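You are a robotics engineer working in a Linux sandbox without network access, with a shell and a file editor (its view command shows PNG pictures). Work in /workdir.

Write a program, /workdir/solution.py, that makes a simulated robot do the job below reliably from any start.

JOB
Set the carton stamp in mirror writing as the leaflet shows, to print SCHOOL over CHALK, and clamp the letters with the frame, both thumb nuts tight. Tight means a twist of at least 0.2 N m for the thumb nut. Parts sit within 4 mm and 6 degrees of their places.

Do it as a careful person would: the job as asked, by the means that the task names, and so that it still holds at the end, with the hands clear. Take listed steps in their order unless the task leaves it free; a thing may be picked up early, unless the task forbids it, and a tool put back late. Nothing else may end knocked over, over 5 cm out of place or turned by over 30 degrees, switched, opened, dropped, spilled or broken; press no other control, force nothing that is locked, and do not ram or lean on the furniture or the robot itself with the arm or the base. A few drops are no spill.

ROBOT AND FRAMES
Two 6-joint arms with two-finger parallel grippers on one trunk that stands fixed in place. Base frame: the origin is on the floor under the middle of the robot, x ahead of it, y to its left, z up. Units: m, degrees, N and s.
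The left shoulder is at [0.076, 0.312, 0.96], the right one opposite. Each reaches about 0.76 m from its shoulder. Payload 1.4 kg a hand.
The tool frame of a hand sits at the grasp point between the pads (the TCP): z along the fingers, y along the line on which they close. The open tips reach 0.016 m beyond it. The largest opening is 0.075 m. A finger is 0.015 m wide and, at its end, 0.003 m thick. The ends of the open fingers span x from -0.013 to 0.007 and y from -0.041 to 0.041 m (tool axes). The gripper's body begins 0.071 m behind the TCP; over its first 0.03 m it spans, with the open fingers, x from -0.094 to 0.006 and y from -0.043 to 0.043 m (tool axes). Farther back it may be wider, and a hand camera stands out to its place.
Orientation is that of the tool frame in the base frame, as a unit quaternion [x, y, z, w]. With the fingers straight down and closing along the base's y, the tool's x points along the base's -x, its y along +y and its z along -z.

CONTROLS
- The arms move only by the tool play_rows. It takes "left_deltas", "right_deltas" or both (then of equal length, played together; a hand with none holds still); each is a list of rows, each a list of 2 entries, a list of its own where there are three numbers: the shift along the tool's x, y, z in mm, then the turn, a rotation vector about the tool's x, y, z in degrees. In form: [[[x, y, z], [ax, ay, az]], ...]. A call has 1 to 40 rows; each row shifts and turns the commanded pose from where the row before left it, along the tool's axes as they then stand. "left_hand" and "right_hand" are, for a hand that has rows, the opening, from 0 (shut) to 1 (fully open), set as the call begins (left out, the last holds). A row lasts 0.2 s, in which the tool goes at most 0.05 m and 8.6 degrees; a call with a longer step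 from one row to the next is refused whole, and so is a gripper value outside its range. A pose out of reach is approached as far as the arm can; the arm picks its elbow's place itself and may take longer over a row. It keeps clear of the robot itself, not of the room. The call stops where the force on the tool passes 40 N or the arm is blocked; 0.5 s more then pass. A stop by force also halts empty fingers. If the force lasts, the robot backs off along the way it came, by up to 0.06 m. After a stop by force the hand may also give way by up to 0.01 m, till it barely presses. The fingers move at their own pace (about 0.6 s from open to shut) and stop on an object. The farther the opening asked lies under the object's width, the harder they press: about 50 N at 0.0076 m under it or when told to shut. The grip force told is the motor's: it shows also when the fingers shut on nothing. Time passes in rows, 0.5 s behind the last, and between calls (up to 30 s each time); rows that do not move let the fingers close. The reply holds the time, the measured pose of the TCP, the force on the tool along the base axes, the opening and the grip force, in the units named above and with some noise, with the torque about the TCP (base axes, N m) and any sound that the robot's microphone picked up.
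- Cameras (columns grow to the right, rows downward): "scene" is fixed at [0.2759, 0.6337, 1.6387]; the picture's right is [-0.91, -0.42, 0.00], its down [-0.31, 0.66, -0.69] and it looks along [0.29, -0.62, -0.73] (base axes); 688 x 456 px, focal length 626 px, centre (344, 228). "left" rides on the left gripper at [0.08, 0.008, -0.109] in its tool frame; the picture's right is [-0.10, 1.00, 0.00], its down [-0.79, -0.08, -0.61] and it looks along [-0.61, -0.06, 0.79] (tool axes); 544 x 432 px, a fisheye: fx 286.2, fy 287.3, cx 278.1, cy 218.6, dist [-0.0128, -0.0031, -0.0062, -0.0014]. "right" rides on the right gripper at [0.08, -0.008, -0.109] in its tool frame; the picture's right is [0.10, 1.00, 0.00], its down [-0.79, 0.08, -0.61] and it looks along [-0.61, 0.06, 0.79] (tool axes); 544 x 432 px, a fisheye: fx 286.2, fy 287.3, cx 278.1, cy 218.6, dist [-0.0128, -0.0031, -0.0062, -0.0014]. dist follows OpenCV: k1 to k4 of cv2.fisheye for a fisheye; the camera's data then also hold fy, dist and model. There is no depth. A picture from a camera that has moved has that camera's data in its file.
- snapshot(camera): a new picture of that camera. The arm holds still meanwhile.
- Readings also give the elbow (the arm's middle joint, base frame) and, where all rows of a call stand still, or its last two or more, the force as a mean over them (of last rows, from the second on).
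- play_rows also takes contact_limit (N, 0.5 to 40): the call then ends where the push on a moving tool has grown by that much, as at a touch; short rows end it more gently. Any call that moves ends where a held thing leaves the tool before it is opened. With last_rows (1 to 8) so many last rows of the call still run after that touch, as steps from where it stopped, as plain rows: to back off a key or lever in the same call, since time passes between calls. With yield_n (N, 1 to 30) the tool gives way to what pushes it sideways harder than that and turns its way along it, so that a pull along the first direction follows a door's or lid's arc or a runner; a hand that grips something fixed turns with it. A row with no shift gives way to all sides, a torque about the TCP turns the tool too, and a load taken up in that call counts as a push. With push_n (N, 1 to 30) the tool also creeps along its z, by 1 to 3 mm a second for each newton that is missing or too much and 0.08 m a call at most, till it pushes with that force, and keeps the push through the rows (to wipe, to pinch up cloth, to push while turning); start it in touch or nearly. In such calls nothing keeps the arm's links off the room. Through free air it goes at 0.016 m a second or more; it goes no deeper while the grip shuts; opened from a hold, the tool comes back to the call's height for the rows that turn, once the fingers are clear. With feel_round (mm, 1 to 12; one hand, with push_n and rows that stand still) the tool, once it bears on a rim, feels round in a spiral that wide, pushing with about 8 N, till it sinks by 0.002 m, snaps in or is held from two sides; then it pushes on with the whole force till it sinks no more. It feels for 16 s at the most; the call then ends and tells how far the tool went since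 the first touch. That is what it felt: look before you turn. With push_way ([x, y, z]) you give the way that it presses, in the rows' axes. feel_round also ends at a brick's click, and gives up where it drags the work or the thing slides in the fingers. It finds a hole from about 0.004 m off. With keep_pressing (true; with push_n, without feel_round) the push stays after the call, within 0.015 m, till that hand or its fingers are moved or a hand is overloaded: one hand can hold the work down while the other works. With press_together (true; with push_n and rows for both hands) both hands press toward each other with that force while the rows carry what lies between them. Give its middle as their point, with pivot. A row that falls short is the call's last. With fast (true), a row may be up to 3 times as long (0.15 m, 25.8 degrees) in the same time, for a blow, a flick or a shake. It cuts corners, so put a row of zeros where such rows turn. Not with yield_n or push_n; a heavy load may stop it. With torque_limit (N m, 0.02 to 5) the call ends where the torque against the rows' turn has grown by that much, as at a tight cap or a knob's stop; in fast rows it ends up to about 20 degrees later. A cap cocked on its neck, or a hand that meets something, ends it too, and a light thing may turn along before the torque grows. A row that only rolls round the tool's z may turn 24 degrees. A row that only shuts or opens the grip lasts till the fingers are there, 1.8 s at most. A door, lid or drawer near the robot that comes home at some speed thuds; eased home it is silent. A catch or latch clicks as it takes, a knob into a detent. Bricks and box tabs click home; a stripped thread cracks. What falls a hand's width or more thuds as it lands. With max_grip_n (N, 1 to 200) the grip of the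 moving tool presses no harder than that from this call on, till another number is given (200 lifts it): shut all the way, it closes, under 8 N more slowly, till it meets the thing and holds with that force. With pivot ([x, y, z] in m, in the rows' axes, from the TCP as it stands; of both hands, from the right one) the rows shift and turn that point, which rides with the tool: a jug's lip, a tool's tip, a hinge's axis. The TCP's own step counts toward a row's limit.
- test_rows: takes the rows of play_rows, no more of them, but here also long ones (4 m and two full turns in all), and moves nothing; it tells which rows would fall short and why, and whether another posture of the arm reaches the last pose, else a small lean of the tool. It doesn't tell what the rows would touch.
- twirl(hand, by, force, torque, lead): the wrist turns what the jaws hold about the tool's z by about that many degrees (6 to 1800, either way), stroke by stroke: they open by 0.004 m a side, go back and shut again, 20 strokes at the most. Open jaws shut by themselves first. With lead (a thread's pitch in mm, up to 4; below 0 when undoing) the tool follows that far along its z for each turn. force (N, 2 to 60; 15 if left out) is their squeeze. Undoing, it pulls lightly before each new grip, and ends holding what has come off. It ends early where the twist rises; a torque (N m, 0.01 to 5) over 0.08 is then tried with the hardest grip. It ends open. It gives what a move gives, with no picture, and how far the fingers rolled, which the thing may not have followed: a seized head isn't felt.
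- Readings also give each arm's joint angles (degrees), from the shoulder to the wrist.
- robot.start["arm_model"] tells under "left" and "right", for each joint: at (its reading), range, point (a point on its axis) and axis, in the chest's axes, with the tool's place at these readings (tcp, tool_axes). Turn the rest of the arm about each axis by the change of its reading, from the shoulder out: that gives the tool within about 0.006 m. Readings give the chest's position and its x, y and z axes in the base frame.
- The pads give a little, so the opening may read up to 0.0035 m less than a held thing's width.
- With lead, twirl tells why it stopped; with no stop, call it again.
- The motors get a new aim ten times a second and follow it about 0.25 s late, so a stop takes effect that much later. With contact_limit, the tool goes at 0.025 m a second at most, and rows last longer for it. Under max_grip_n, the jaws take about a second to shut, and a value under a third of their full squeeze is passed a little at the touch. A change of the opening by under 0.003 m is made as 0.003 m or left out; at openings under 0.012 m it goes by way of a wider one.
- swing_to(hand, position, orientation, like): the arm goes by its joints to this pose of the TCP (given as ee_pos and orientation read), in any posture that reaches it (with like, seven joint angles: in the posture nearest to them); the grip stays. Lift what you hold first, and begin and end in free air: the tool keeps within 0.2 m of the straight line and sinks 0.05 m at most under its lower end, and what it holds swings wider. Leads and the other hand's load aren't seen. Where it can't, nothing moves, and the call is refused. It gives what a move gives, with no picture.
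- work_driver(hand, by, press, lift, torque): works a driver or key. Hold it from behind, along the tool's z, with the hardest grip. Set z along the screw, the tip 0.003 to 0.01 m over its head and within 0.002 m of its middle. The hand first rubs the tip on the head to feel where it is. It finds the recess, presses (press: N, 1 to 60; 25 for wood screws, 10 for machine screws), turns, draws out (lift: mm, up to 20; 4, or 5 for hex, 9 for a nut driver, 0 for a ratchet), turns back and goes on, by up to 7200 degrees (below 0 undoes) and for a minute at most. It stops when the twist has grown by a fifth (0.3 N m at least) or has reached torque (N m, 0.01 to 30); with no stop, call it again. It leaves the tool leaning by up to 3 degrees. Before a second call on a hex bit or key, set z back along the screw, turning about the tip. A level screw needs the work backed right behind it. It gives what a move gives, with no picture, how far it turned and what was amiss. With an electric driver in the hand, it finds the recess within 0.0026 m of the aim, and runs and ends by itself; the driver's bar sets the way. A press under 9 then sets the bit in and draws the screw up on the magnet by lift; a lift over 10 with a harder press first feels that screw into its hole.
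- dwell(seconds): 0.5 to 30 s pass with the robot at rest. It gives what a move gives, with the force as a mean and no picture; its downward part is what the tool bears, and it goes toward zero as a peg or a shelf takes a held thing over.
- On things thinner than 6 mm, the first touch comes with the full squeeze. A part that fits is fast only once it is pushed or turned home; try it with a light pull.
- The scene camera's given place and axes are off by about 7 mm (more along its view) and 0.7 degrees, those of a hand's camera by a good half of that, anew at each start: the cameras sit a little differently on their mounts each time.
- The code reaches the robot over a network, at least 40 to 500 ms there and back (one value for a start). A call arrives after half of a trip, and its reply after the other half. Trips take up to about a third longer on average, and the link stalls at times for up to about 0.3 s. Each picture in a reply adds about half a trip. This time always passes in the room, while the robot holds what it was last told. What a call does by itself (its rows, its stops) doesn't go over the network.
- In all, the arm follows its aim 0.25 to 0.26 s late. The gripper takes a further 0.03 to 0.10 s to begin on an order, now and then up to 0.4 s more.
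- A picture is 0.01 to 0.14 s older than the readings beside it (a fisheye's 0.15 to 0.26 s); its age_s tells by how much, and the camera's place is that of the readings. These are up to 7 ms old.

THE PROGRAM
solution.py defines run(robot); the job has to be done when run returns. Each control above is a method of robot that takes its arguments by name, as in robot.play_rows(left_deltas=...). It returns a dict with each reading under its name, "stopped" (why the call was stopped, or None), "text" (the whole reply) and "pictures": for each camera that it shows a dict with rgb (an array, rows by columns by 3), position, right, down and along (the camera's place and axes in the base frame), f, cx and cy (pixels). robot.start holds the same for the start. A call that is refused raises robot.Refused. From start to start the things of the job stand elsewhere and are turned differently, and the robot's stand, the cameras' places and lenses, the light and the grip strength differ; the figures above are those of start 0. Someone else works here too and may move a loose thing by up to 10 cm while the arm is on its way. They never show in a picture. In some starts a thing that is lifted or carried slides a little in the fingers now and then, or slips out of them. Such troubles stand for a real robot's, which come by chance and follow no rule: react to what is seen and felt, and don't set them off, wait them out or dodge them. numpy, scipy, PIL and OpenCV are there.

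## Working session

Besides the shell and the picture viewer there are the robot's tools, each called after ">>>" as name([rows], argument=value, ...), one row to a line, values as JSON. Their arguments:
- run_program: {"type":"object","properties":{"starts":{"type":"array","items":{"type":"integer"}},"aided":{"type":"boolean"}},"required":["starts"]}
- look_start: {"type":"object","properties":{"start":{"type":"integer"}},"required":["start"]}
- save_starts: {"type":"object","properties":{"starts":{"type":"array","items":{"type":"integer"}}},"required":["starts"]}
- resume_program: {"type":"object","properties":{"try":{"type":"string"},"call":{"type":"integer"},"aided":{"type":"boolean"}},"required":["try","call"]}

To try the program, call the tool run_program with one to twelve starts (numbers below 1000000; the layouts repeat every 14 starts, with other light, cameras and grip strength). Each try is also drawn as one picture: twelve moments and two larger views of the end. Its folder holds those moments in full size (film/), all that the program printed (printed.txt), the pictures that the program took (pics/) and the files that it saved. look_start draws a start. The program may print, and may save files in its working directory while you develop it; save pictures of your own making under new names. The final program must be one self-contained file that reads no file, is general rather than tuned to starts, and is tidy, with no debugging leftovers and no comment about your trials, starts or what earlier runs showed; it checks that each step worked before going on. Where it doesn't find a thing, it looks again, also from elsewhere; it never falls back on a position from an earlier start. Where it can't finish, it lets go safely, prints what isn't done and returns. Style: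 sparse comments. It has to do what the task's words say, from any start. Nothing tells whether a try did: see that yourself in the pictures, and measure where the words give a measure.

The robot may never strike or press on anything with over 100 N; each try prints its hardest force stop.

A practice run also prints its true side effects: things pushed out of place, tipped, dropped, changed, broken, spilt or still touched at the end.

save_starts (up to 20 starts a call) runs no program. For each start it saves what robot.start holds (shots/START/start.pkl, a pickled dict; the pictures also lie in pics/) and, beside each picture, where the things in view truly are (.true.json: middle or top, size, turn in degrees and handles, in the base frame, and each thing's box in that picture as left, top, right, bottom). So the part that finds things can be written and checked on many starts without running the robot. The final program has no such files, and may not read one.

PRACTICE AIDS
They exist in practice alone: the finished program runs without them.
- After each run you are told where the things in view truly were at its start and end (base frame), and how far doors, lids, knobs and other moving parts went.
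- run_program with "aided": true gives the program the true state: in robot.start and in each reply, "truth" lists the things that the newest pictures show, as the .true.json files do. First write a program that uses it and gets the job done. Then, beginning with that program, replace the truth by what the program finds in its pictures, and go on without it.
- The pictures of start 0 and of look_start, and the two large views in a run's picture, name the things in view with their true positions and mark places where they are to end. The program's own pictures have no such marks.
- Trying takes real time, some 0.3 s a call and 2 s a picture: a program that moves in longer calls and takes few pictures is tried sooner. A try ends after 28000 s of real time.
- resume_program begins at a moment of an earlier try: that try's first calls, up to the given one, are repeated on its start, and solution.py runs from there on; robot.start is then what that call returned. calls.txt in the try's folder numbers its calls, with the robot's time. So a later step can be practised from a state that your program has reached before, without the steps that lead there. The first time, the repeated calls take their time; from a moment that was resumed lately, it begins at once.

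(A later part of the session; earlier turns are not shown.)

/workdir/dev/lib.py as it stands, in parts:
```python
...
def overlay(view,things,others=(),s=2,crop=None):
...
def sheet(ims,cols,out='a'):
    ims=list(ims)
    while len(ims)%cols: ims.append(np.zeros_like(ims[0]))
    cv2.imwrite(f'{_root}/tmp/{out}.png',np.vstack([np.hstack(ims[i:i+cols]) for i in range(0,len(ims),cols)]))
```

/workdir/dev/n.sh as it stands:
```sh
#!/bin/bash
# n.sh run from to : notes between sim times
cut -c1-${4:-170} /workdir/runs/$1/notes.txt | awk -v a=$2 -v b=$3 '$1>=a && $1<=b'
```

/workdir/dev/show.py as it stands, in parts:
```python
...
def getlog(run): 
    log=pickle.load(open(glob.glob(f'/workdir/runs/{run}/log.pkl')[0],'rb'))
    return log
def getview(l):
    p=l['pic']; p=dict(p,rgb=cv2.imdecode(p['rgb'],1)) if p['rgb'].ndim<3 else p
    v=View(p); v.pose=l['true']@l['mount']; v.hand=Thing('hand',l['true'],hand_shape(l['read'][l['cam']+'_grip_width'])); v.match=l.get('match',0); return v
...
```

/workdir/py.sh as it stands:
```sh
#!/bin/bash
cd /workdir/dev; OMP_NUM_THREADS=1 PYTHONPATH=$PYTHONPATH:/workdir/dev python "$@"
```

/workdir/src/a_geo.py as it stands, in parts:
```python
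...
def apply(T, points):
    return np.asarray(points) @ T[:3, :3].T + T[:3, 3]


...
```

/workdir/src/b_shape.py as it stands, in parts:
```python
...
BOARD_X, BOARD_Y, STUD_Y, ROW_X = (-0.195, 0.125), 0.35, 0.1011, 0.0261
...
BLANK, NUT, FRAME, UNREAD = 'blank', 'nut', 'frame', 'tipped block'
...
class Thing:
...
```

View /workdir/runs/029_start20/film.png

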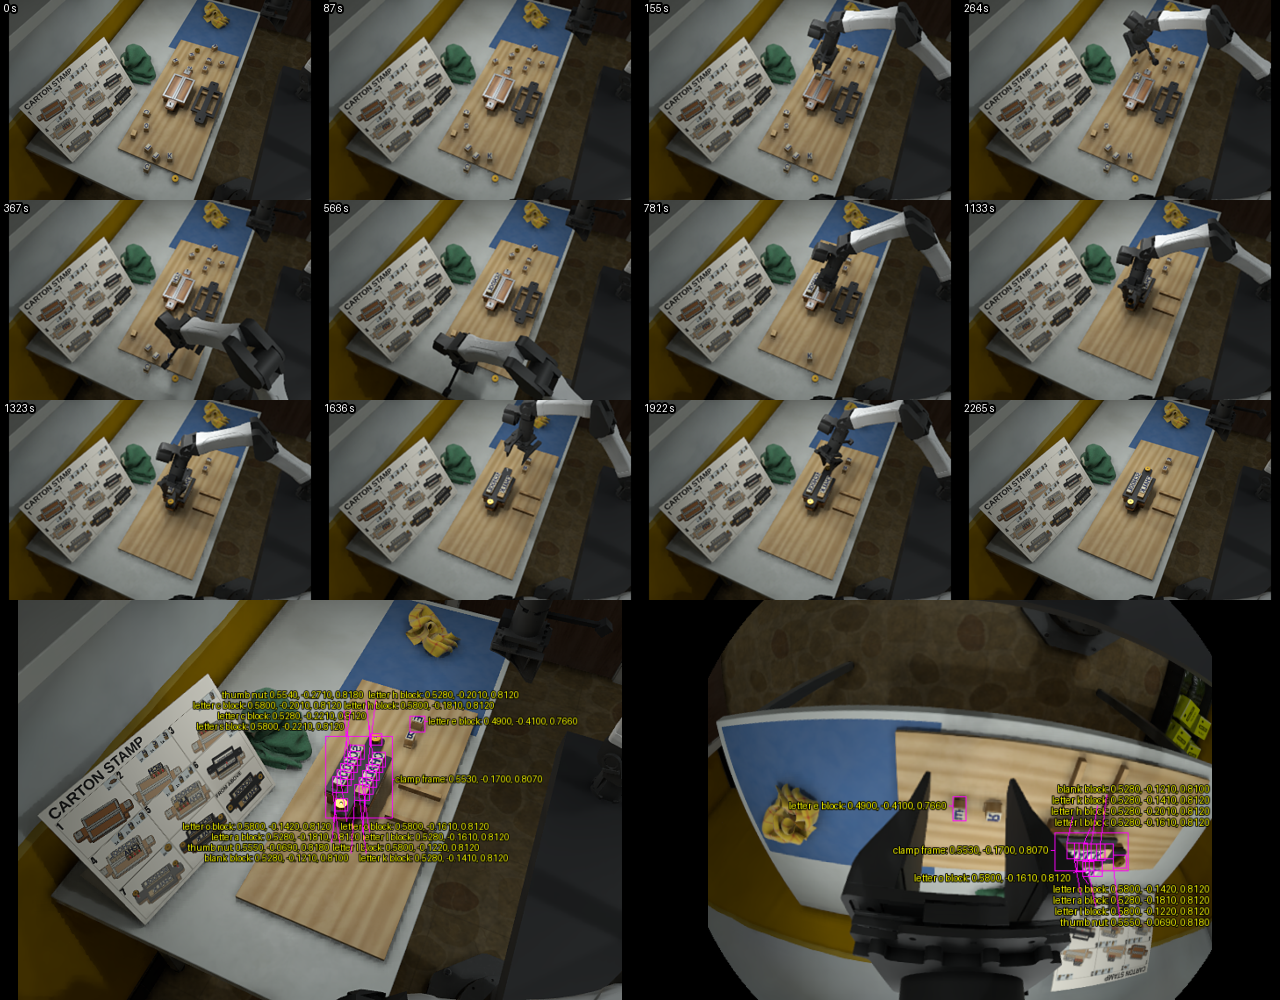

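```bash
cd /workdir && dev/n.sh 029_start20 1446 1483 190; for r in runs/029* runs/028_start{7,13} runs/027_start1; do echo $r; awk '/STEP fit_nut/{p=1} p' $r/notes.txt | grep -E 'feel|held| arc |nut nut' | awk '/ arc /{a=1;next} /nut nut/{if(!a)next; a=0} {print}' | cut -c1-120 | head -22; done; grep -h '>>' runs/029*/notes.txt | cut -d'>' -f3 | cut -c1-60 | sed 's/[0-9.]\+/N/g' | sort | uniq -c | sort -rn | head -20
```

```text
1446 c515 #98 nut nut m0.69 e20 (1,100,818) y-0 t0 0.40 [0.8 -0.8 0.4 -0.3 0.0 -0.0] 0.79
1446 c515 #98 STEP fit_nut -1 False
1446 c515 #98 plan nut m0.80 e75 (14,-296,759) y0 t1 right True 0.04
1454 c518 #99 pick nut m0.70 e21 (14,-297,758) y74 t1 [0.2 -0.4 -0.2 0.1 0.9 -0.9] 0.86
1465 c522 #99 shut 24.40 [-0.7 0.0 0.4 -0.0 0.2 -0.2]
1471 c525 #100 held nut m0.66 e18 (-1,-102,851) y91 t1 [-0.8 -0.0 1.7 -0.1 -1.4 0.0] 0.73
1474 c527 #101 held nut m0.70 e21 (1,-102,840) y91 t0 [-1.2 0.2 1.7 -0.2 -0.2 0.1] 0.62
1478 c528 #101 feel [-0.2 -0.6 9.3 -0.0 -0.1 0.1]
1482 c529 #101 feel [-4.6 0.3 3.5 0.0 1.2 -0.2]
runs/029_start14
983 c345 #84   >> stopped in row 6 (right hand): the held thing left the tool; the commanded pose is now the measured on
983 c345 #84 MISHAP the right arm stopped: stopped in row 6 (right hand): the held thing left the tool; the commanded po
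1092 c369 #92 held nut m0.55 e12 (-162,228,795) y160 t87 [-5.0 0.5 5.0 -0.0 -4.4 -0.0] 0.85
1180 c390 #98 held nut m0.57 e12 (-152,155,792) y120 t2 [-3.8 0.3 6.4 -0.1 1.9 0.0] 0.57
1218 c403 #101 held nut m0.63 e17 (-0,100,849) y120 t1 [-0.9 0.3 0.8 -0.5 -1.5 0.3] 0.77
1224 c406 #102 held nut m0.67 e20 (1,102,839) y120 t1 [-1.4 -0.0 1.7 0.2 -0.8 -0.1] 0.69
1233 c409 #102 feel [1.6 -0.2 10.3 0.1 -0.1 -0.0]
1237 c410 #102 feel [-5.7 -1.5 4.5 -0.6 1.3 0.1]
1242 c411 #102 feel [-4.2 -1.1 4.1 -0.3 0.8 0.2]
1246 c412 #102 feel [-0.7 0.7 4.0 -0.1 0.8 0.4]
1250 c413 #102 feel [1.0 1.2 -0.7 0.2 0.9 -0.2]
1268 c419 #103 nut nut m0.68 e20 (0,101,824) y0 t1 6.42 [0.2 0.2 0.0 0.3 -0.9 -0.0] 0.64
1681 c578 #111 held nut m0.67 e19 (-1,-102,853) y105 t1 [-2.0 -0.2 -0.3 0.5 -0.9 -0.3] 0.76
1684 c580 #112 held nut m0.70 e21 (1,-100,839) y105 t0 [-0.4 0.2 0.5 -0.1 -0.6 0.0] 0.73
1688 c581 #112 feel [-0.5 -0.1 10.1 -0.2 -0.1 0.2]
1692 c582 #112 feel [-5.3 -0.5 4.4 -0.2 1.4 -0.1]
1696 c583 #112 feel [-5.0 0.0 4.0 0.1 1.0 -0.0]
1701 c584 #112 feel [0.4 0.0 -1.0 -0.1 1.4 0.1]
1711 c589 #113 nut nut m0.67 e19 (-0,-102,824) y0 t1 6.24 [-0.4 -0.5 -0.2 0.6 0.5 -0.0] 0.79
2057 c722 #119 nut nut m0.70 e22 (-0,101,818) y0 t1 0.74 [0.0 -0.1 0.0 -0.5 -0.9 0.0] 0.68
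runs/029_start16
1269 c401 #109 held nut m0.72 e19 (1,101,855) y60 t1 [-0.3 0.6 0.6 -0.2 -0.3 0.2] 0.77
1275 c404 #110 held nut m0.71 e20 (1,100,838) y60 t0 [-0.7 -0.5 1.0 0.3 0.1 -0.2] 0.73
1278 c405 #110 feel [-0.8 0.2 8.3 0.1 0.2 -0.2]
1283 c406 #110 feel [-3.1 2.4 4.6 0.5 0.6 0.1]
1287 c407 #110 feel [-2.6 2.1 4.2 0.4 0.6 -0.1]
1292 c408 #110 feel [-0.9 0.5 -0.8 0.5 1.0 -0.1]
1313 c415 #111 nut nut m0.65 e18 (0,101,824) y0 t0 6.12 [0.4 -0.2 -0.3 -0.4 0.2 -0.0] 0.86
1686 c556 #118 held nut m0.67 e19 (-2,-101,849) y90 t1 [0.3 0.2 1.7 0.2 -0.8 -0.1] 0.77
1689 c558 #119 held nut m0.68 e19 (-0,-100,842) y90 t0 [-0.3 -0.0 0.5 0.1 -0.1 -0.0] 0.77
1698 c561 #119 feel [1.0 1.0 11.2 0.1 -0.1 -0.2]
1702 c562 #119 feel [-6.0 0.0 4.8 -0.1 1.3 0.2]
1707 c563 #119 feel [-4.8 0.4 4.7 0.1 1.2 -0.0]
1711 c564 #119 feel [0.0 -0.1 -0.9 0.1 1.3 -0.0]
1721 c569 #120 nut nut m0.74 e23 (0,-102,823) y0 t1 5.67 [0.2 -0.4 -0.7 0.5 0.4 -0.0] 0.80
2058 c698 #126 nut nut m0.65 e18 (1,101,818) y0 t0 -0.12 [1.1 -0.2 -0.5 0.4 0.0 0.0] 0.83
runs/029_start20
1035 c363 #91 held nut m0.70 e21 (-2,101,850) y-120 t1 [-0.5 -0.2 2.2 0.3 -0.9 -0.3] 0.81
1044 c367 #92 held nut m0.71 e21 (1,103,838) y-119 t0 [0.1 -0.2 -0.1 0.4 -0.1 -0.3] 0.71
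1048 c368 #92 feel [0.1 1.2 9.6 -0.1 0.0 -0.1]
1052 c369 #92 feel [-2.1 2.8 4.8 0.9 0.8 0.2]
1056 c370 #92 feel [-0.5 2.0 4.5 0.6 0.1 0.1]
1061 c371 #92 feel [1.9 0.0 5.0 0.5 0.4 0.1]
1065 c372 #92 feel [1.4 0.9 4.6 0.4 -0.2 0.1]
1069 c373 #92 feel [-1.8 2.4 4.6 0.9 0.4 0.1]
1074 c374 #92 feel [-1.2 -0.8 -0.8 0.3 0.3 0.3]
1095 c381 #93 nut nut m0.65 e18 (1,101,824) y0 t1 5.86 [0.5 -0.4 -0.5 -0.7 0.0 -0.0] 0.85
1471 c525 #100 held nut m0.66 e18 (-1,-102,851) y91 t1 [-0.8 -0.0 1.7 -0.1 -1.4 0.0] 0.73
1474 c527 #101 held nut m0.70 e21 (1,-102,840) y91 t0 [-1.2 0.2 1.7 -0.2 -0.2 0.1] 0.62
1478 c528 #101 feel [-0.2 -0.6 9.3 -0.0 -0.1 0.1]
1482 c529 #101 feel [-4.6 0.3 3.5 0.0 1.2 -0.2]
1487 c530 #101 feel [-4.1 0.8 3.0 -0.0 0.8 -0.1]
1491 c531 #101 feel [0.2 0.1 2.9 0.0 0.8 -0.1]
1495 c532 #101 feel [0.7 0.9 3.1 -0.1 0.7 -0.1]
1500 c533 #101 feel [0.4 1.4 2.9 -0.4 0.1 -0.0]
1504 c534 #101 feel [-0.0 0.7 3.1 0.1 0.1 0.1]
1508 c535 #101 feel [-0.2 0.5 3.1 0.4 -0.1 0.3]
1513 c536 #101 feel [0.1 -0.3 3.0 0.8 0.1 0.4]
1517 c537 #101 feel [0.7 -0.8 3.1 0.3 0.7 0.1]
runs/029_start9
982 c362 #87 held nut m0.73 e24 (2,100,847) y60 t1 [-0.8 -0.1 4.3 -0.2 -1.2 0.1] 0.82
991 c366 #88 held nut m0.71 e22 (-2,102,838) y60 t0 [0.9 0.0 -1.3 -0.3 -0.2 0.2] 0.78
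999 c369 #88 feel [2.4 -2.0 12.5 -0.2 -0.2 -0.0]
1003 c370 #88 feel [-2.2 0.1 1.7 0.7 1.1 0.2]
1024 c377 #89 nut nut m0.59 e15 (0,101,823) y0 t0 5.78 [0.5 -0.5 -0.6 0.1 -0.4 0.0] 0.84
1359 c508 #96 held nut m0.73 e19 (-2,-102,854) y-75 t2 [0.3 0.0 -1.6 -0.1 1.4 0.0] 0.77
1362 c510 #97 held nut m0.72 e18 (-1,-102,837) y-75 t2 [0.3 -0.1 1.0 -0.0 -2.6 0.0] 0.78
1365 c511 #97 feel [0.7 -0.4 11.2 -0.0 -0.2 0.3]
1369 c512 #97 feel [-6.0 0.9 5.1 0.1 1.4 0.2]
1373 c513 #97 feel [-5.6 -0.3 4.9 0.0 1.0 -0.1]
1378 c514 #97 feel [-0.4 0.2 5.2 0.2 0.9 0.1]
1382 c515 #97 feel [-0.3 1.0 5.0 0.1 1.0 -0.0]
1386 c516 #97 feel [-1.1 2.4 5.0 0.0 0.6 -0.0]
1390 c517 #97 feel [-1.8 0.6 4.8 0.3 0.6 -0.1]
1394 c518 #97 feel [-1.2 -0.3 5.1 0.7 1.0 0.3]
1398 c519 #97 feel [-0.6 -1.1 5.0 0.6 1.2 0.2]
1403 c520 #97 feel [-0.1 -0.4 5.0 0.2 1.3 0.2]
1407 c521 #97 feel [0.1 0.7 5.0 -0.0 1.1 0.1]
1411 c522 #97 feel [-0.5 1.2 4.9 -0.3 0.4 -0.1]
1415 c523 #97 feel [-0.5 1.6 4.9 -0.1 0.3 0.1]
1420 c524 #97 feel [-1.8 2.3 4.9 0.2 0.2 0.2]
1424 c525 #97 feel [-3.0 0.7 5.2 0.4 0.5 0.3]
runs/028_start7
1920 c601 #188 held nut m0.67 e17 (-1,104,854) y120 t2 [-0.6 0.2 0.3 -0.2 -1.6 0.2] 0.72
1928 c605 #189 held nut m0.65 e16 (-3,101,838) y120 t1 [-0.5 -0.0 0.6 -0.0 0.1 0.0] 0.78
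1930 c606 #189 feel [0.3 0.1 9.8 -0.2 -0.2 -0.2]
1934 c607 #189 feel [-2.5 -1.0 4.2 -0.2 1.4 -0.1]
1938 c608 #189 feel [-3.1 0.4 3.4 0.1 0.5 0.2]
1942 c609 #189 feel [-0.4 -0.3 3.4 -0.1 0.7 0.0]
1946 c610 #189 feel [0.4 1.5 -1.5 -0.3 1.0 0.3]
1956 c615 #190 nut nut m0.64 e18 (-0,101,823) y-0 t2 5.70 [0.1 -0.1 -0.7 0.8 -1.5 -0.0] 0.78
2343 c795 #199 held nut m0.71 e19 (-4,-99,852) y-75 t1 [0.8 -0.1 0.6 0.2 -1.5 -0.1] 0.65
2351 c799 #200 held nut m0.69 e17 (2,-100,839) y-75 t0 [-0.6 0.1 0.9 0.1 0.2 -0.0] 0.65
2354 c800 #200 feel [-0.3 -0.1 8.7 0.1 0.1 0.0]
2358 c801 #200 feel [-1.3 -0.4 -0.1 -0.3 0.4 0.2]
2367 c806 #201 nut nut m0.68 e20 (-1,-101,825) y-0 t1 7.06 [-1.1 0.2 0.7 -0.2 -1.0 -0.0] 0.65
2661 c930 #207 nut nut m0.70 e22 (0,101,819) y0 t1 1.06 [0.5 -0.4 0.6 -0.8 -0.3 0.0] 0.78
runs/028_start13
848 c347 #89 held nut m0.66 e16 (-1,103,851) y121 t1 [-1.4 0.1 1.8 -0.2 -1.5 0.2] 0.59
850 c349 #90 held nut m0.65 e16 (1,102,841) y120 t1 [-0.3 -0.0 0.4 0.1 -0.5 -0.1] 0.57
853 c350 #90 feel [-1.0 -0.7 9.0 -0.1 0.0 0.2]
857 c351 #90 feel [-3.6 -1.4 4.7 -0.4 0.9 -0.0]
861 c352 #90 feel [-3.1 -1.0 3.9 -0.4 0.5 -0.3]
866 c353 #90 feel [0.7 0.4 -1.0 -0.4 0.6 0.2]
874 c358 #91 nut nut m0.61 e16 (-0,101,824) y0 t1 5.88 [-0.1 -0.3 -0.5 -1.1 0.1 0.0] 0.74
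1197 c492 #98 held nut m0.53 e10 (-160,-194,800) y1 t98 [1.3 -0.3 -1.3 0.5 -0.1 -0.5] 0.82
1256 c511 #104 held nut m0.56 e11 (-161,177,788) y81 t3 [1.0 -0.9 0.7 0.3 2.3 -0.3] 0.73
1285 c524 #107 held nut m0.65 e16 (-2,-100,853) y91 t1 [0.6 -0.0 0.6 -0.3 -0.6 0.1] 0.48
1291 c527 #108 held nut m0.72 e20 (-0,-100,840) y90 t0 [0.2 0.1 -0.3 -0.1 0.3 0.0] 0.48
1294 c528 #108 feel [-0.5 -0.1 9.8 -0.1 0.2 -0.0]
1298 c529 #108 feel [-4.3 1.5 5.4 0.3 1.4 0.2]
1302 c530 #108 feel [-4.6 1.3 4.9 0.0 0.9 0.1]
1306 c531 #108 feel [-0.8 0.5 -0.3 0.1 1.2 0.3]
1315 c536 #109 nut nut m0.67 e18 (-1,-101,824) y0 t1 6.09 [-0.9 0.2 -0.3 0.6 -0.6 -0.0] 0.62
1608 c659 #115 nut nut m0.58 e13 (0,101,818) y0 t1 -0.10 [0.4 -0.5 -0.6 -1.1 -0.2 0.0] 0.65
runs/027_start1
886 c368 #91 held nut m0.65 e19 (-119,225,792) y-160 t19 [0.7 -0.3 0.6 -0.1 3.2 0.1] 0.60
909 c380 #94 held nut m0.63 e14 (-3,99,851) y75 t0 [0.6 -0.1 0.5 0.4 -0.3 -0.3] 0.56
916 c384 #95 held nut m0.63 e14 (-1,101,839) y75 t0 [0.0 -0.1 0.0 0.1 0.3 -0.0] 0.52
921 c386 #95 feel [0.1 0.5 9.3 -0.1 0.2 0.1]
925 c387 #95 feel [-2.7 0.5 0.0 0.0 1.2 0.0]
934 c392 #96 nut nut m0.70 e22 (0,101,823) y0 t1 5.41 [0.2 -0.5 -1.0 0.7 -0.1 0.0] 0.60
1206 c505 #101 nut nut m0.70 e21 (-1,103,818) y-0 t0 -0.07 [-1.1 1.7 -0.5 0.2 -0.1 -0.0] 0.60
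1279 c543 #104 held nut m0.46 e6 (-130,-211,800) y-20 t0 [-5.1 -0.1 -4.5 -0.2 -0.0 0.3] 0.64
1304 c555 #107 held nut m0.69 e18 (-2,-101,850) y105 t0 [0.2 -0.3 1.4 -0.2 -0.4 0.1] 0.53
1306 c557 #108 held nut m0.68 e17 (-0,-100,840) y106 t0 [-0.7 0.3 0.9 -0.2 -0.2 0.2] 0.49
1309 c558 #108 feel [-0.1 -0.1 9.5 0.0 0.1 0.1]
1313 c559 #108 feel [-3.7 -0.4 4.0 -0.1 1.2 0.0]
1317 c560 #108 feel [-0.2 0.9 -1.7 0.2 0.4 -0.1]
1328 c566 #109 nut nut m0.73 e23 (-2,-101,825) y0 t1 7.06 [-1.7 -0.1 0.7 0.5 0.2 -0.0] 0.63
1660 c708 #115 nut nut m0.72 e23 (-1,103,818) y-0 t0 0.03 [-1.2 1.4 -0.3 0.2 -0.1 0.0] 0.66
      6  stopped in row N (right hand): the torque grew by the amoun
      1  stopped in row N (right hand): the torque grew by the amou
      1  stopped in row N (right hand): the held thing left the tool
      1  stopped in row N (left hand): the torque grew by the amoun
```

```bash
cd /workdir && cat > /tmp/p.py <<'E'
from show import *
log=getlog('029_start20'); ims=[]
for i in (100,101,102,103):
    l=log[i]; v=getview(l); th=[Thing(k,p) for k,p in l['things']]
    c=apply(th[0].pose,(0,-STUD_Y,0.83))
    ims.append(overlay(v,[t for t in th if t.kind in(NUT,'station')],s=6,crop=(c,60)))
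sheet(ims,2)
E
./py.sh /tmp/p.py
```

```text
(no output)
```

View /workdir/tmp/a.png

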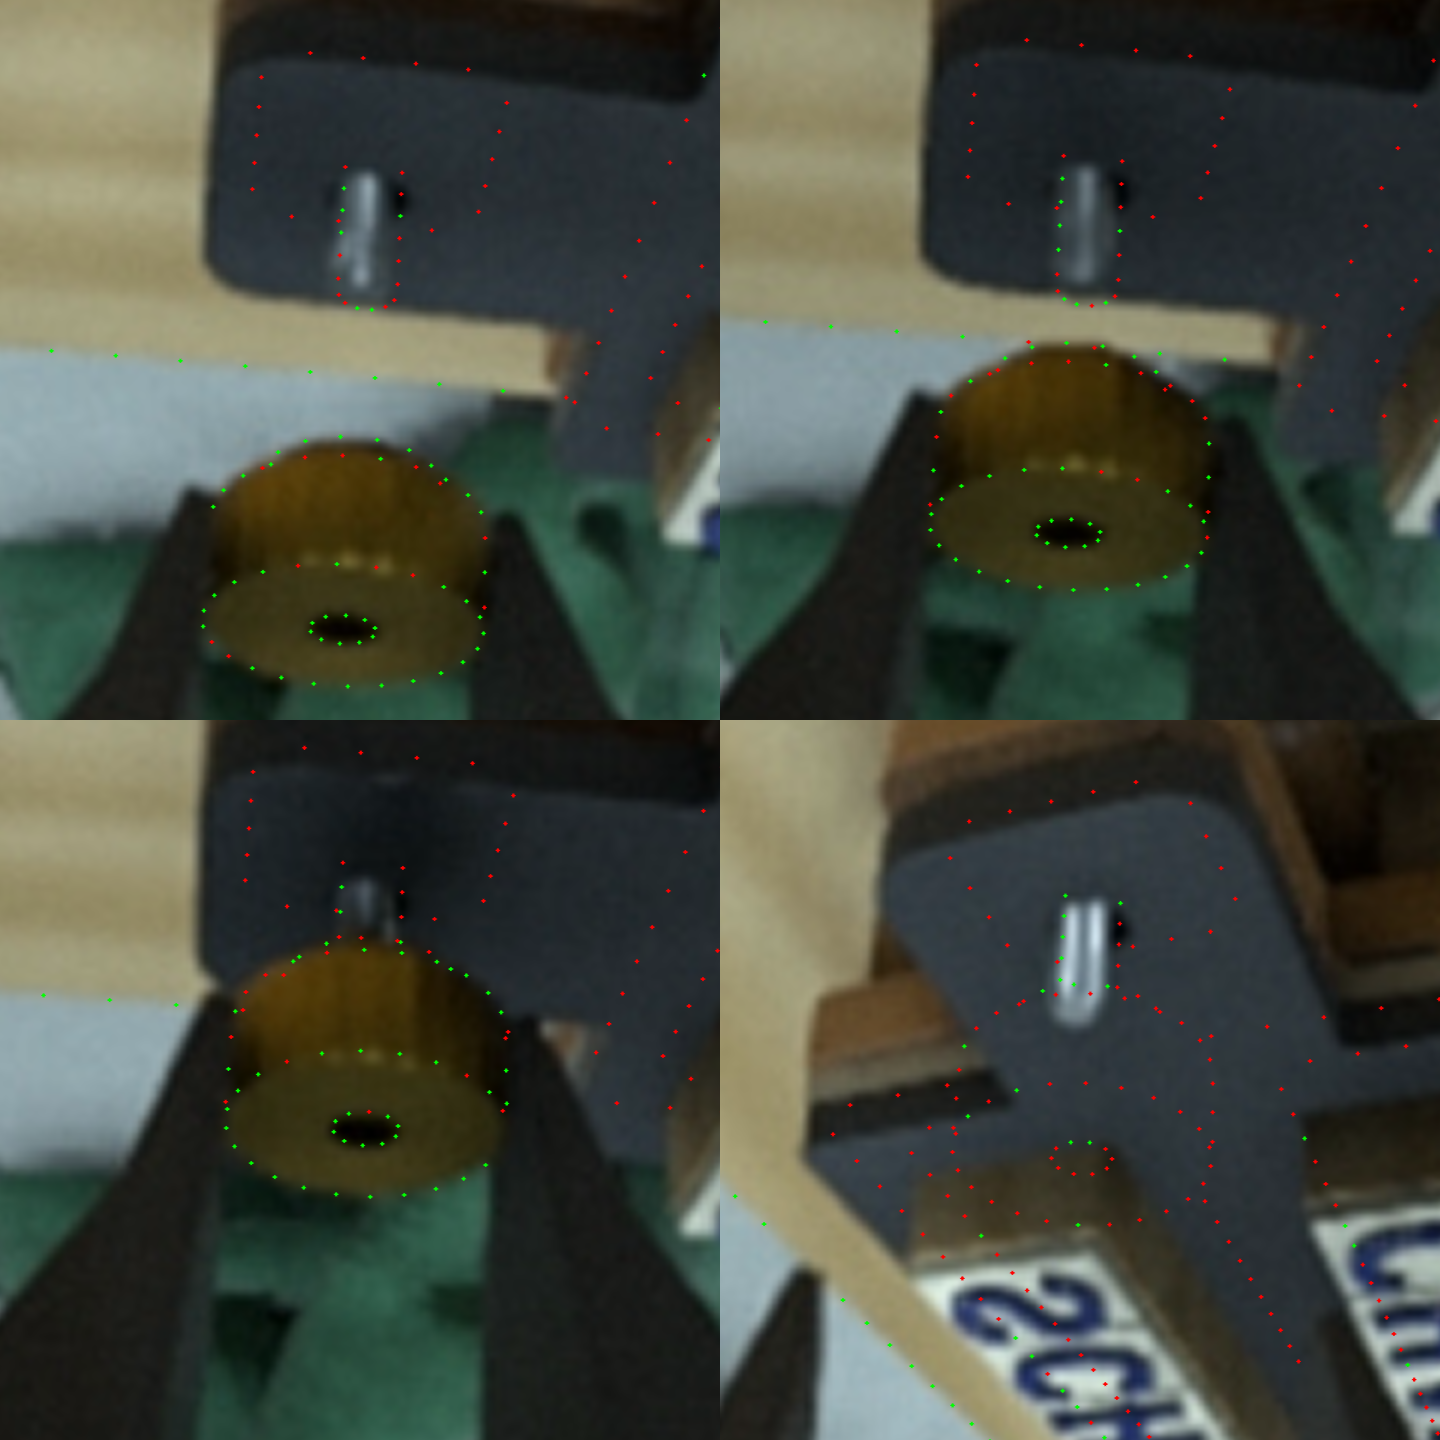

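```bash
cd /workdir && dev/n.sh 029_start9 1420 1470 150; dev/n.sh 029_start14 940 1220 170; grep -h -E "feel" runs/029*/notes.txt -A1 | grep -B6 'sits frame' | cut -c1-120
```

```text
1420 c524 #97 feel [-1.8 2.3 4.9 0.2 0.2 0.2]
1424 c525 #97 feel [-3.0 0.7 5.2 0.4 0.5 0.3]
1428 c526 #97 feel [-2.9 -1.0 5.1 0.7 0.3 0.1]
1432 c527 #97 feel [-1.9 -2.1 4.8 0.8 0.4 0.3]
1436 c528 #97 feel [-1.8 -3.4 0.2 0.1 1.3 0.3]
1440 c530 #97 arc right 16 30.00
1446 c533 #98 nut nut m0.70 e21 (-0,-101,824) y0 t0 6.11 [-0.3 -0.3 -0.3 0.4 0.1 -0.0] 0.77
1455 c536 #98 stroke 0 24.30 15 0.07 False [-1.1 0.1 -0.8 0.5 0.0 0.2]
1468 c541 #98 stroke 1 24.40 15 0.07 False [-1.6 0.4 -1.8 0.5 0.2 0.5]
940 c330 #82 feel [-1.6 -1.7 22.0 -0.4 0.6 -0.2]
944 c331 #82 feel [-1.1 -0.9 14.9 -0.4 0.6 0.1]
949 c332 #82 feel [-1.4 -1.0 9.9 -0.3 0.6 0.2]
953 c333 #82 feel [-1.3 -1.1 6.3 -0.6 0.4 0.1]
957 c334 #82 feel [-1.7 -0.3 2.0 -0.1 0.6 0.2]
961 c337 #83 sits frame m0.75 e42 (-0,-0,807) y-0 t0 [0.1 -0.4 0.5 0.1 0.0 -0.1] 0.75
961 c337 #83 STEP fit_nut 1 False
961 c337 #83 plan nut m0.70 e74 (-106,183,758) y0 t0 right True 0.07
972 c341 #84 pick nut m0.74 e23 (-107,184,759) y135 t1 [-1.4 0.6 0.5 -1.2 0.5 -0.6] 0.69
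981 c344 #84 shut 23.20 [0.6 0.2 0.0 0.1 -0.2 0.1]
983 c345 #84   >> stopped in row 6 (right hand): the held thing left the tool; the commanded pose is now the measured one
983 c345 #84 miss None [-2.3 -0.1 1.6 0.1 0.3 0.1]
983 c345 #84 MISHAP the right arm stopped: stopped in row 6 (right hand): the held thing left the tool; the commanded pose is now the measured one
1008 c354 #87 inspect blank m0.24 e-26 (-60,162,773) y132 t146
1041 c360 #90 inspect0 nut m0.58 e38 (-114,138,758) y-1 t180
1041 c360 #90 inspect nut m0.72 e67 (-114,138,758) y0 t180
1041 c360 #90 found nut m0.72 e67 (-114,138,758) y0 t180
1041 c360 #90 plan nut m0.72 e67 (-114,138,758) y0 t180 right False 3.19
1075 c364 #91 pick nut m0.67 e20 (-114,139,757) y-118 t179 [0.0 0.7 -0.6 -0.7 0.8 2.3] 0.80
1081 c366 #91 shut 23.20 [-0.9 -0.0 0.8 -0.0 0.1 0.1]
1092 c369 #92 held nut m0.55 e12 (-162,228,795) y160 t87 [-5.0 0.5 5.0 -0.0 -4.4 -0.0] 0.85
1122 c380 #96 inspect0 nut m0.57 e33 (-158,224,762) y160 t89
1122 c380 #96 inspect nut m0.68 e54 (-158,224,762) y160 t90
1122 c380 #96 found nut m0.68 e54 (-158,224,762) y160 t90
1122 c380 #96 plan nut m0.68 e54 (-158,224,762) y160 t90 left False 1.34
1159 c383 #97 pick nut m0.61 e16 (-160,225,762) y159 t90 [-1.4 1.4 0.2 -0.4 0.1 -0.9] 0.74
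1171 c387 #97 shut 23.20 [-0.9 0.0 -0.2 0.0 0.2 0.1]
1180 c390 #98 held nut m0.57 e12 (-152,155,792) y120 t2 [-3.8 0.3 6.4 -0.1 1.9 0.0] 0.57
1188 c394 #99 found nut m0.64 e18 (-169,148,759) y-1 t0
1188 c394 #99 plan nut m0.64 e18 (-169,148,759) y-1 t0 right True 0.06
1203 c398 #100 pick nut m0.72 e22 (-168,147,759) y178 t2 [0.3 -1.5 0.5 -1.5 -0.6 -0.9] 0.86
1210 c400 #100 shut 24.50 [-0.0 0.5 -0.9 -0.1 0.1 0.0]
1218 c403 #101 held nut m0.63 e17 (-0,100,849) y120 t1 [-0.9 0.3 0.8 -0.5 -1.5 0.3] 0.77
936 c329 #82 feel [-2.3 -0.8 24.1 -0.3 0.7 -0.1]
940 c330 #82 feel [-1.6 -1.7 22.0 -0.4 0.6 -0.2]
944 c331 #82 feel [-1.1 -0.9 14.9 -0.4 0.6 0.1]
949 c332 #82 feel [-1.4 -1.0 9.9 -0.3 0.6 0.2]
953 c333 #82 feel [-1.3 -1.1 6.3 -0.6 0.4 0.1]
957 c334 #82 feel [-1.7 -0.3 2.0 -0.1 0.6 0.2]
961 c337 #83 sits frame m0.75 e42 (-0,-0,807) y-0 t0 [0.1 -0.4 0.5 0.1 0.0 -0.1] 0.75
--
1219 c384 #106 feel [-2.3 -1.0 30.8 -0.2 1.0 -0.1]
1223 c385 #106 feel [-1.9 -0.6 24.4 -0.2 0.9 -0.1]
1227 c386 #106 feel [-1.3 -1.4 14.8 -0.6 1.0 0.1]
1232 c387 #106 feel [-1.2 -0.9 7.9 -0.4 0.7 0.1]
1236 c388 #106 feel [-1.5 -0.5 3.8 -0.1 0.8 0.0]
1240 c389 #106 feel [-1.5 -0.8 0.9 -0.1 0.3 -0.1]
1244 c392 #107 sits frame m0.72 e39 (-1,-1,807) y-0 t0 [-0.1 -1.0 0.8 -0.1 -0.0 -0.2] 0.72
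--
--
986 c347 #88 feel [-1.5 -0.1 29.7 -0.0 0.4 -0.1]
990 c348 #88 feel [-1.5 0.1 21.7 -0.1 0.7 -0.1]
995 c349 #88 feel [-1.1 -0.1 14.2 0.1 0.3 -0.1]
999 c350 #88 feel [-1.0 0.1 7.9 -0.2 0.5 -0.1]
1003 c351 #88 feel [-1.6 0.3 1.5 0.5 0.4 -0.0]
1007 c354 #89 sits frame m0.63 e29 (-1,-1,807) y0 t0 [-0.1 -0.7 0.6 -0.1 -0.0 -0.1] 0.69
--
931 c345 #84 feel [0.9 0.3 33.8 0.1 -0.7 -0.1]
935 c346 #84 feel [-2.7 -0.3 27.5 -0.2 0.8 -0.1]
940 c347 #84 feel [-1.2 0.4 19.7 -0.3 0.6 -0.0]
944 c348 #84 feel [-1.4 -0.5 12.2 -0.3 0.4 -0.1]
948 c349 #84 feel [-1.2 0.1 7.0 -0.2 0.5 0.1]
952 c350 #84 feel [-1.8 0.6 1.5 0.1 0.3 0.1]
956 c353 #85 sits frame m0.74 e40 (-0,-1,807) y-0 t0 [0.1 -0.5 0.6 0.0 0.1 -0.1] 0.76
```

```bash
cd /workdir && dev/n.sh 029_start16 0 560 130 | grep -v inspect0; grep -h " sits " runs/029*/notes.txt | awk '{print $5,$6}' | sort -k2 | head -8;  grep -h " pick " runs/029*/notes.txt | awk '{print $5,$6}' | sort -k2 | head -8
```

```text
3 c3 #-1 station 0.66
55 c24 #-1 mount left 0.84
55 c24 #-1 mount right 0.87
55 c24 #9 drift [-11 -2] 0.72 0.71 0.61 0.62 0.69 0.77 0.75 0.75 0.75 0.70
55 c24 #19 drift [-0 0] 0.72 0.71 0.60 0.62 0.69 0.77 0.75 0.75 0.75 0.70
55 c24 #19 found C m0.77 e91 (-139,405,755) y92 t1
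55 c24 #19 found E m0.80 e209 (-65,-240,766) y-0 t1
55 c24 #19 found A m0.82 e189 (-28,-297,766) y-91 t1
55 c24 #19 found H m0.81 e187 (-121,-237,766) y-91 t1
55 c24 #19 found L m0.67 e123 (101,210,766) y130 t1
55 c24 #19 found nut m0.86 e84 (-81,-298,759) y0 t1
55 c24 #19 found O m0.75 e163 (-41,235,766) y54 t1
55 c24 #19 found H m0.72 e127 (69,-212,766) y-0 t1
55 c24 #19 found R m0.79 e148 (-65,-180,766) y90 t1
55 c24 #19 found K m0.76 e136 (-67,346,766) y17 t0
55 c24 #19 found O m0.82 e201 (-135,-180,765) y-180 t1
55 c24 #19 found L m0.72 e148 (26,238,766) y115 t1
55 c24 #19 found nut m0.82 e79 (-11,328,759) y-1 t0
55 c24 #19 found S m0.80 e154 (12,-220,766) y-63 t1
55 c24 #19 doubt 1.75
105 c31 #22 inspect blank m0.73 e71 (49,329,764) y45 t0
105 c31 #22 found blank m0.73 e71 (49,329,764) y45 t0
105 c31 #22 doubt 1.64
135 c38 #25 inspect H m0.77 e144 (68,-212,766) y-1 t0
135 c38 #25 doubt 1.48
170 c45 #28 inspect C m0.55 e54 (-139,405,756) y92 t0
170 c45 #28 doubt 1.33
219 c52 #31 inspect blank m0.32 e-12 (-198,-361,751) y90 t89
219 c52 #31 doubt 1.30
251 c58 #34 inspect blank m0.39 e0 (-218,-105,755) y90 t115
251 c58 #34 doubt 1.18
298 c65 #37 inspect blank m0.48 e14 (-3,71,810) y22 t173
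298 c65 #37 doubt 1.16
346 c72 #40 inspect blank m0.49 e15 (132,-33,766) y-179 t96
346 c72 #40 doubt 1.14
396 c79 #43 inspect blank m0.66 e50 (-114,372,751) y-5 t89
396 c79 #43 found tipped block m0.66 e50 (-114,372,751) y-5 t89
396 c79 #43 STEP set_block S 0.03 0
396 c79 #43 plan S m0.80 e154 (12,-220,766) y-63 t1 right True 0.13
423 c83 #44 pick S m0.09 e-35 (25,-221,767) y-61 t1 [12.7 -1.0 1.0 0.1 0.4 2.1] 0.71 0.35 0.97
423 c83 #44 found S m0.78 e51 (21,-296,765) y-64 t0
423 c83 #44 MISHAP the S is not where it was
426 c84 #44 plan S m0.78 e51 (21,-296,765) y-64 t0 right True 0.17
432 c87 #45 pick S m0.75 e43 (20,-296,766) y-65 t1 [-0.8 -0.3 0.5 -0.5 -0.1 -0.8] 0.73 9.15 8.88
438 c89 #45 shut 25.00 [0.5 -0.2 1.7 -0.2 -0.1 0.1]
445 c92 #46 held S m0.59 e23 (28,-44,852) y0 t9 [1.1 0.0 1.5 -0.1 -0.9 0.4] 0.79
457 c97 #46 home [-0.3 -0.9 0.2 0.2 0.1 -0.1]
461 c100 #47 sits S m0.79 e45 (26,-50,811) y0 t1 [-0.4 0.8 -0.3 0.8 -0.1 0.0] 0.76 9.55 9.27
461 c100 #47 STEP set_block C 0.03 1
461 c100 #47 plan C m0.77 e91 (-139,405,755) y92 t1 left False 1.12
474 c104 #48 pick C m0.72 e39 (-139,405,755) y91 t1 [0.0 -0.4 -0.2 0.1 -0.8 -0.5] 0.77 9.27 4.96
480 c106 #48 shut 25.00 [0.3 -0.3 0.1 -0.2 -0.3 -0.0]
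488 c109 #49 held C m0.50 e13 (-160,181,799) y-1 t1 [0.4 0.1 1.1 -0.2 0.4 0.5] 0.76
498 c113 #50 found C m0.77 e44 (-158,181,765) y1 t0
498 c113 #50 plan C m0.77 e44 (-158,181,765) y1 t0 right True 0.11
511 c117 #51 pick C m0.78 e45 (-158,182,766) y1 t0 [0.1 0.7 0.3 0.7 0.1 -0.1] 0.82 9.48 5.70
519 c119 #51 shut 25.00 [0.1 0.3 1.3 0.1 -0.2 -0.1]
526 c122 #52 held C m0.64 e28 (28,-25,857) y0 t10 [0.7 -0.1 -0.1 0.0 -1.4 -0.2] 0.84
536 c126 #52 home [-0.3 -0.7 0.5 0.2 0.1 -0.1]
540 c129 #53 sits C m0.73 e31 (26,-30,811) y-0 t0 [-0.2 0.1 -0.1 0.3 -0.4 -0.3] 0.81 9.60 5.68
540 c129 #53 STEP set_block H 0.03 2
540 c129 #53 plan H m0.72 e127 (69,-212,766) y-0 t1 right False 1.18
550 c132 #54 pick H m0.68 e40 (68,-213,766) y-1 t1 [-0.6 -1.0 0.4 -0.9 -0.0 -1.0] 0.79 9.04 9.08
555 c134 #54 shut 18.70 [-0.6 0.8 0.3 -0.2 0.1 0.2]
H m0.37
K m0.47
H m0.50
L m0.51
A m0.52
O m0.52
A m0.53
C m0.53
tipped block
K m0.06
S m0.09
S m0.45
H m0.54
S m0.54
A m0.58
C m0.58
```

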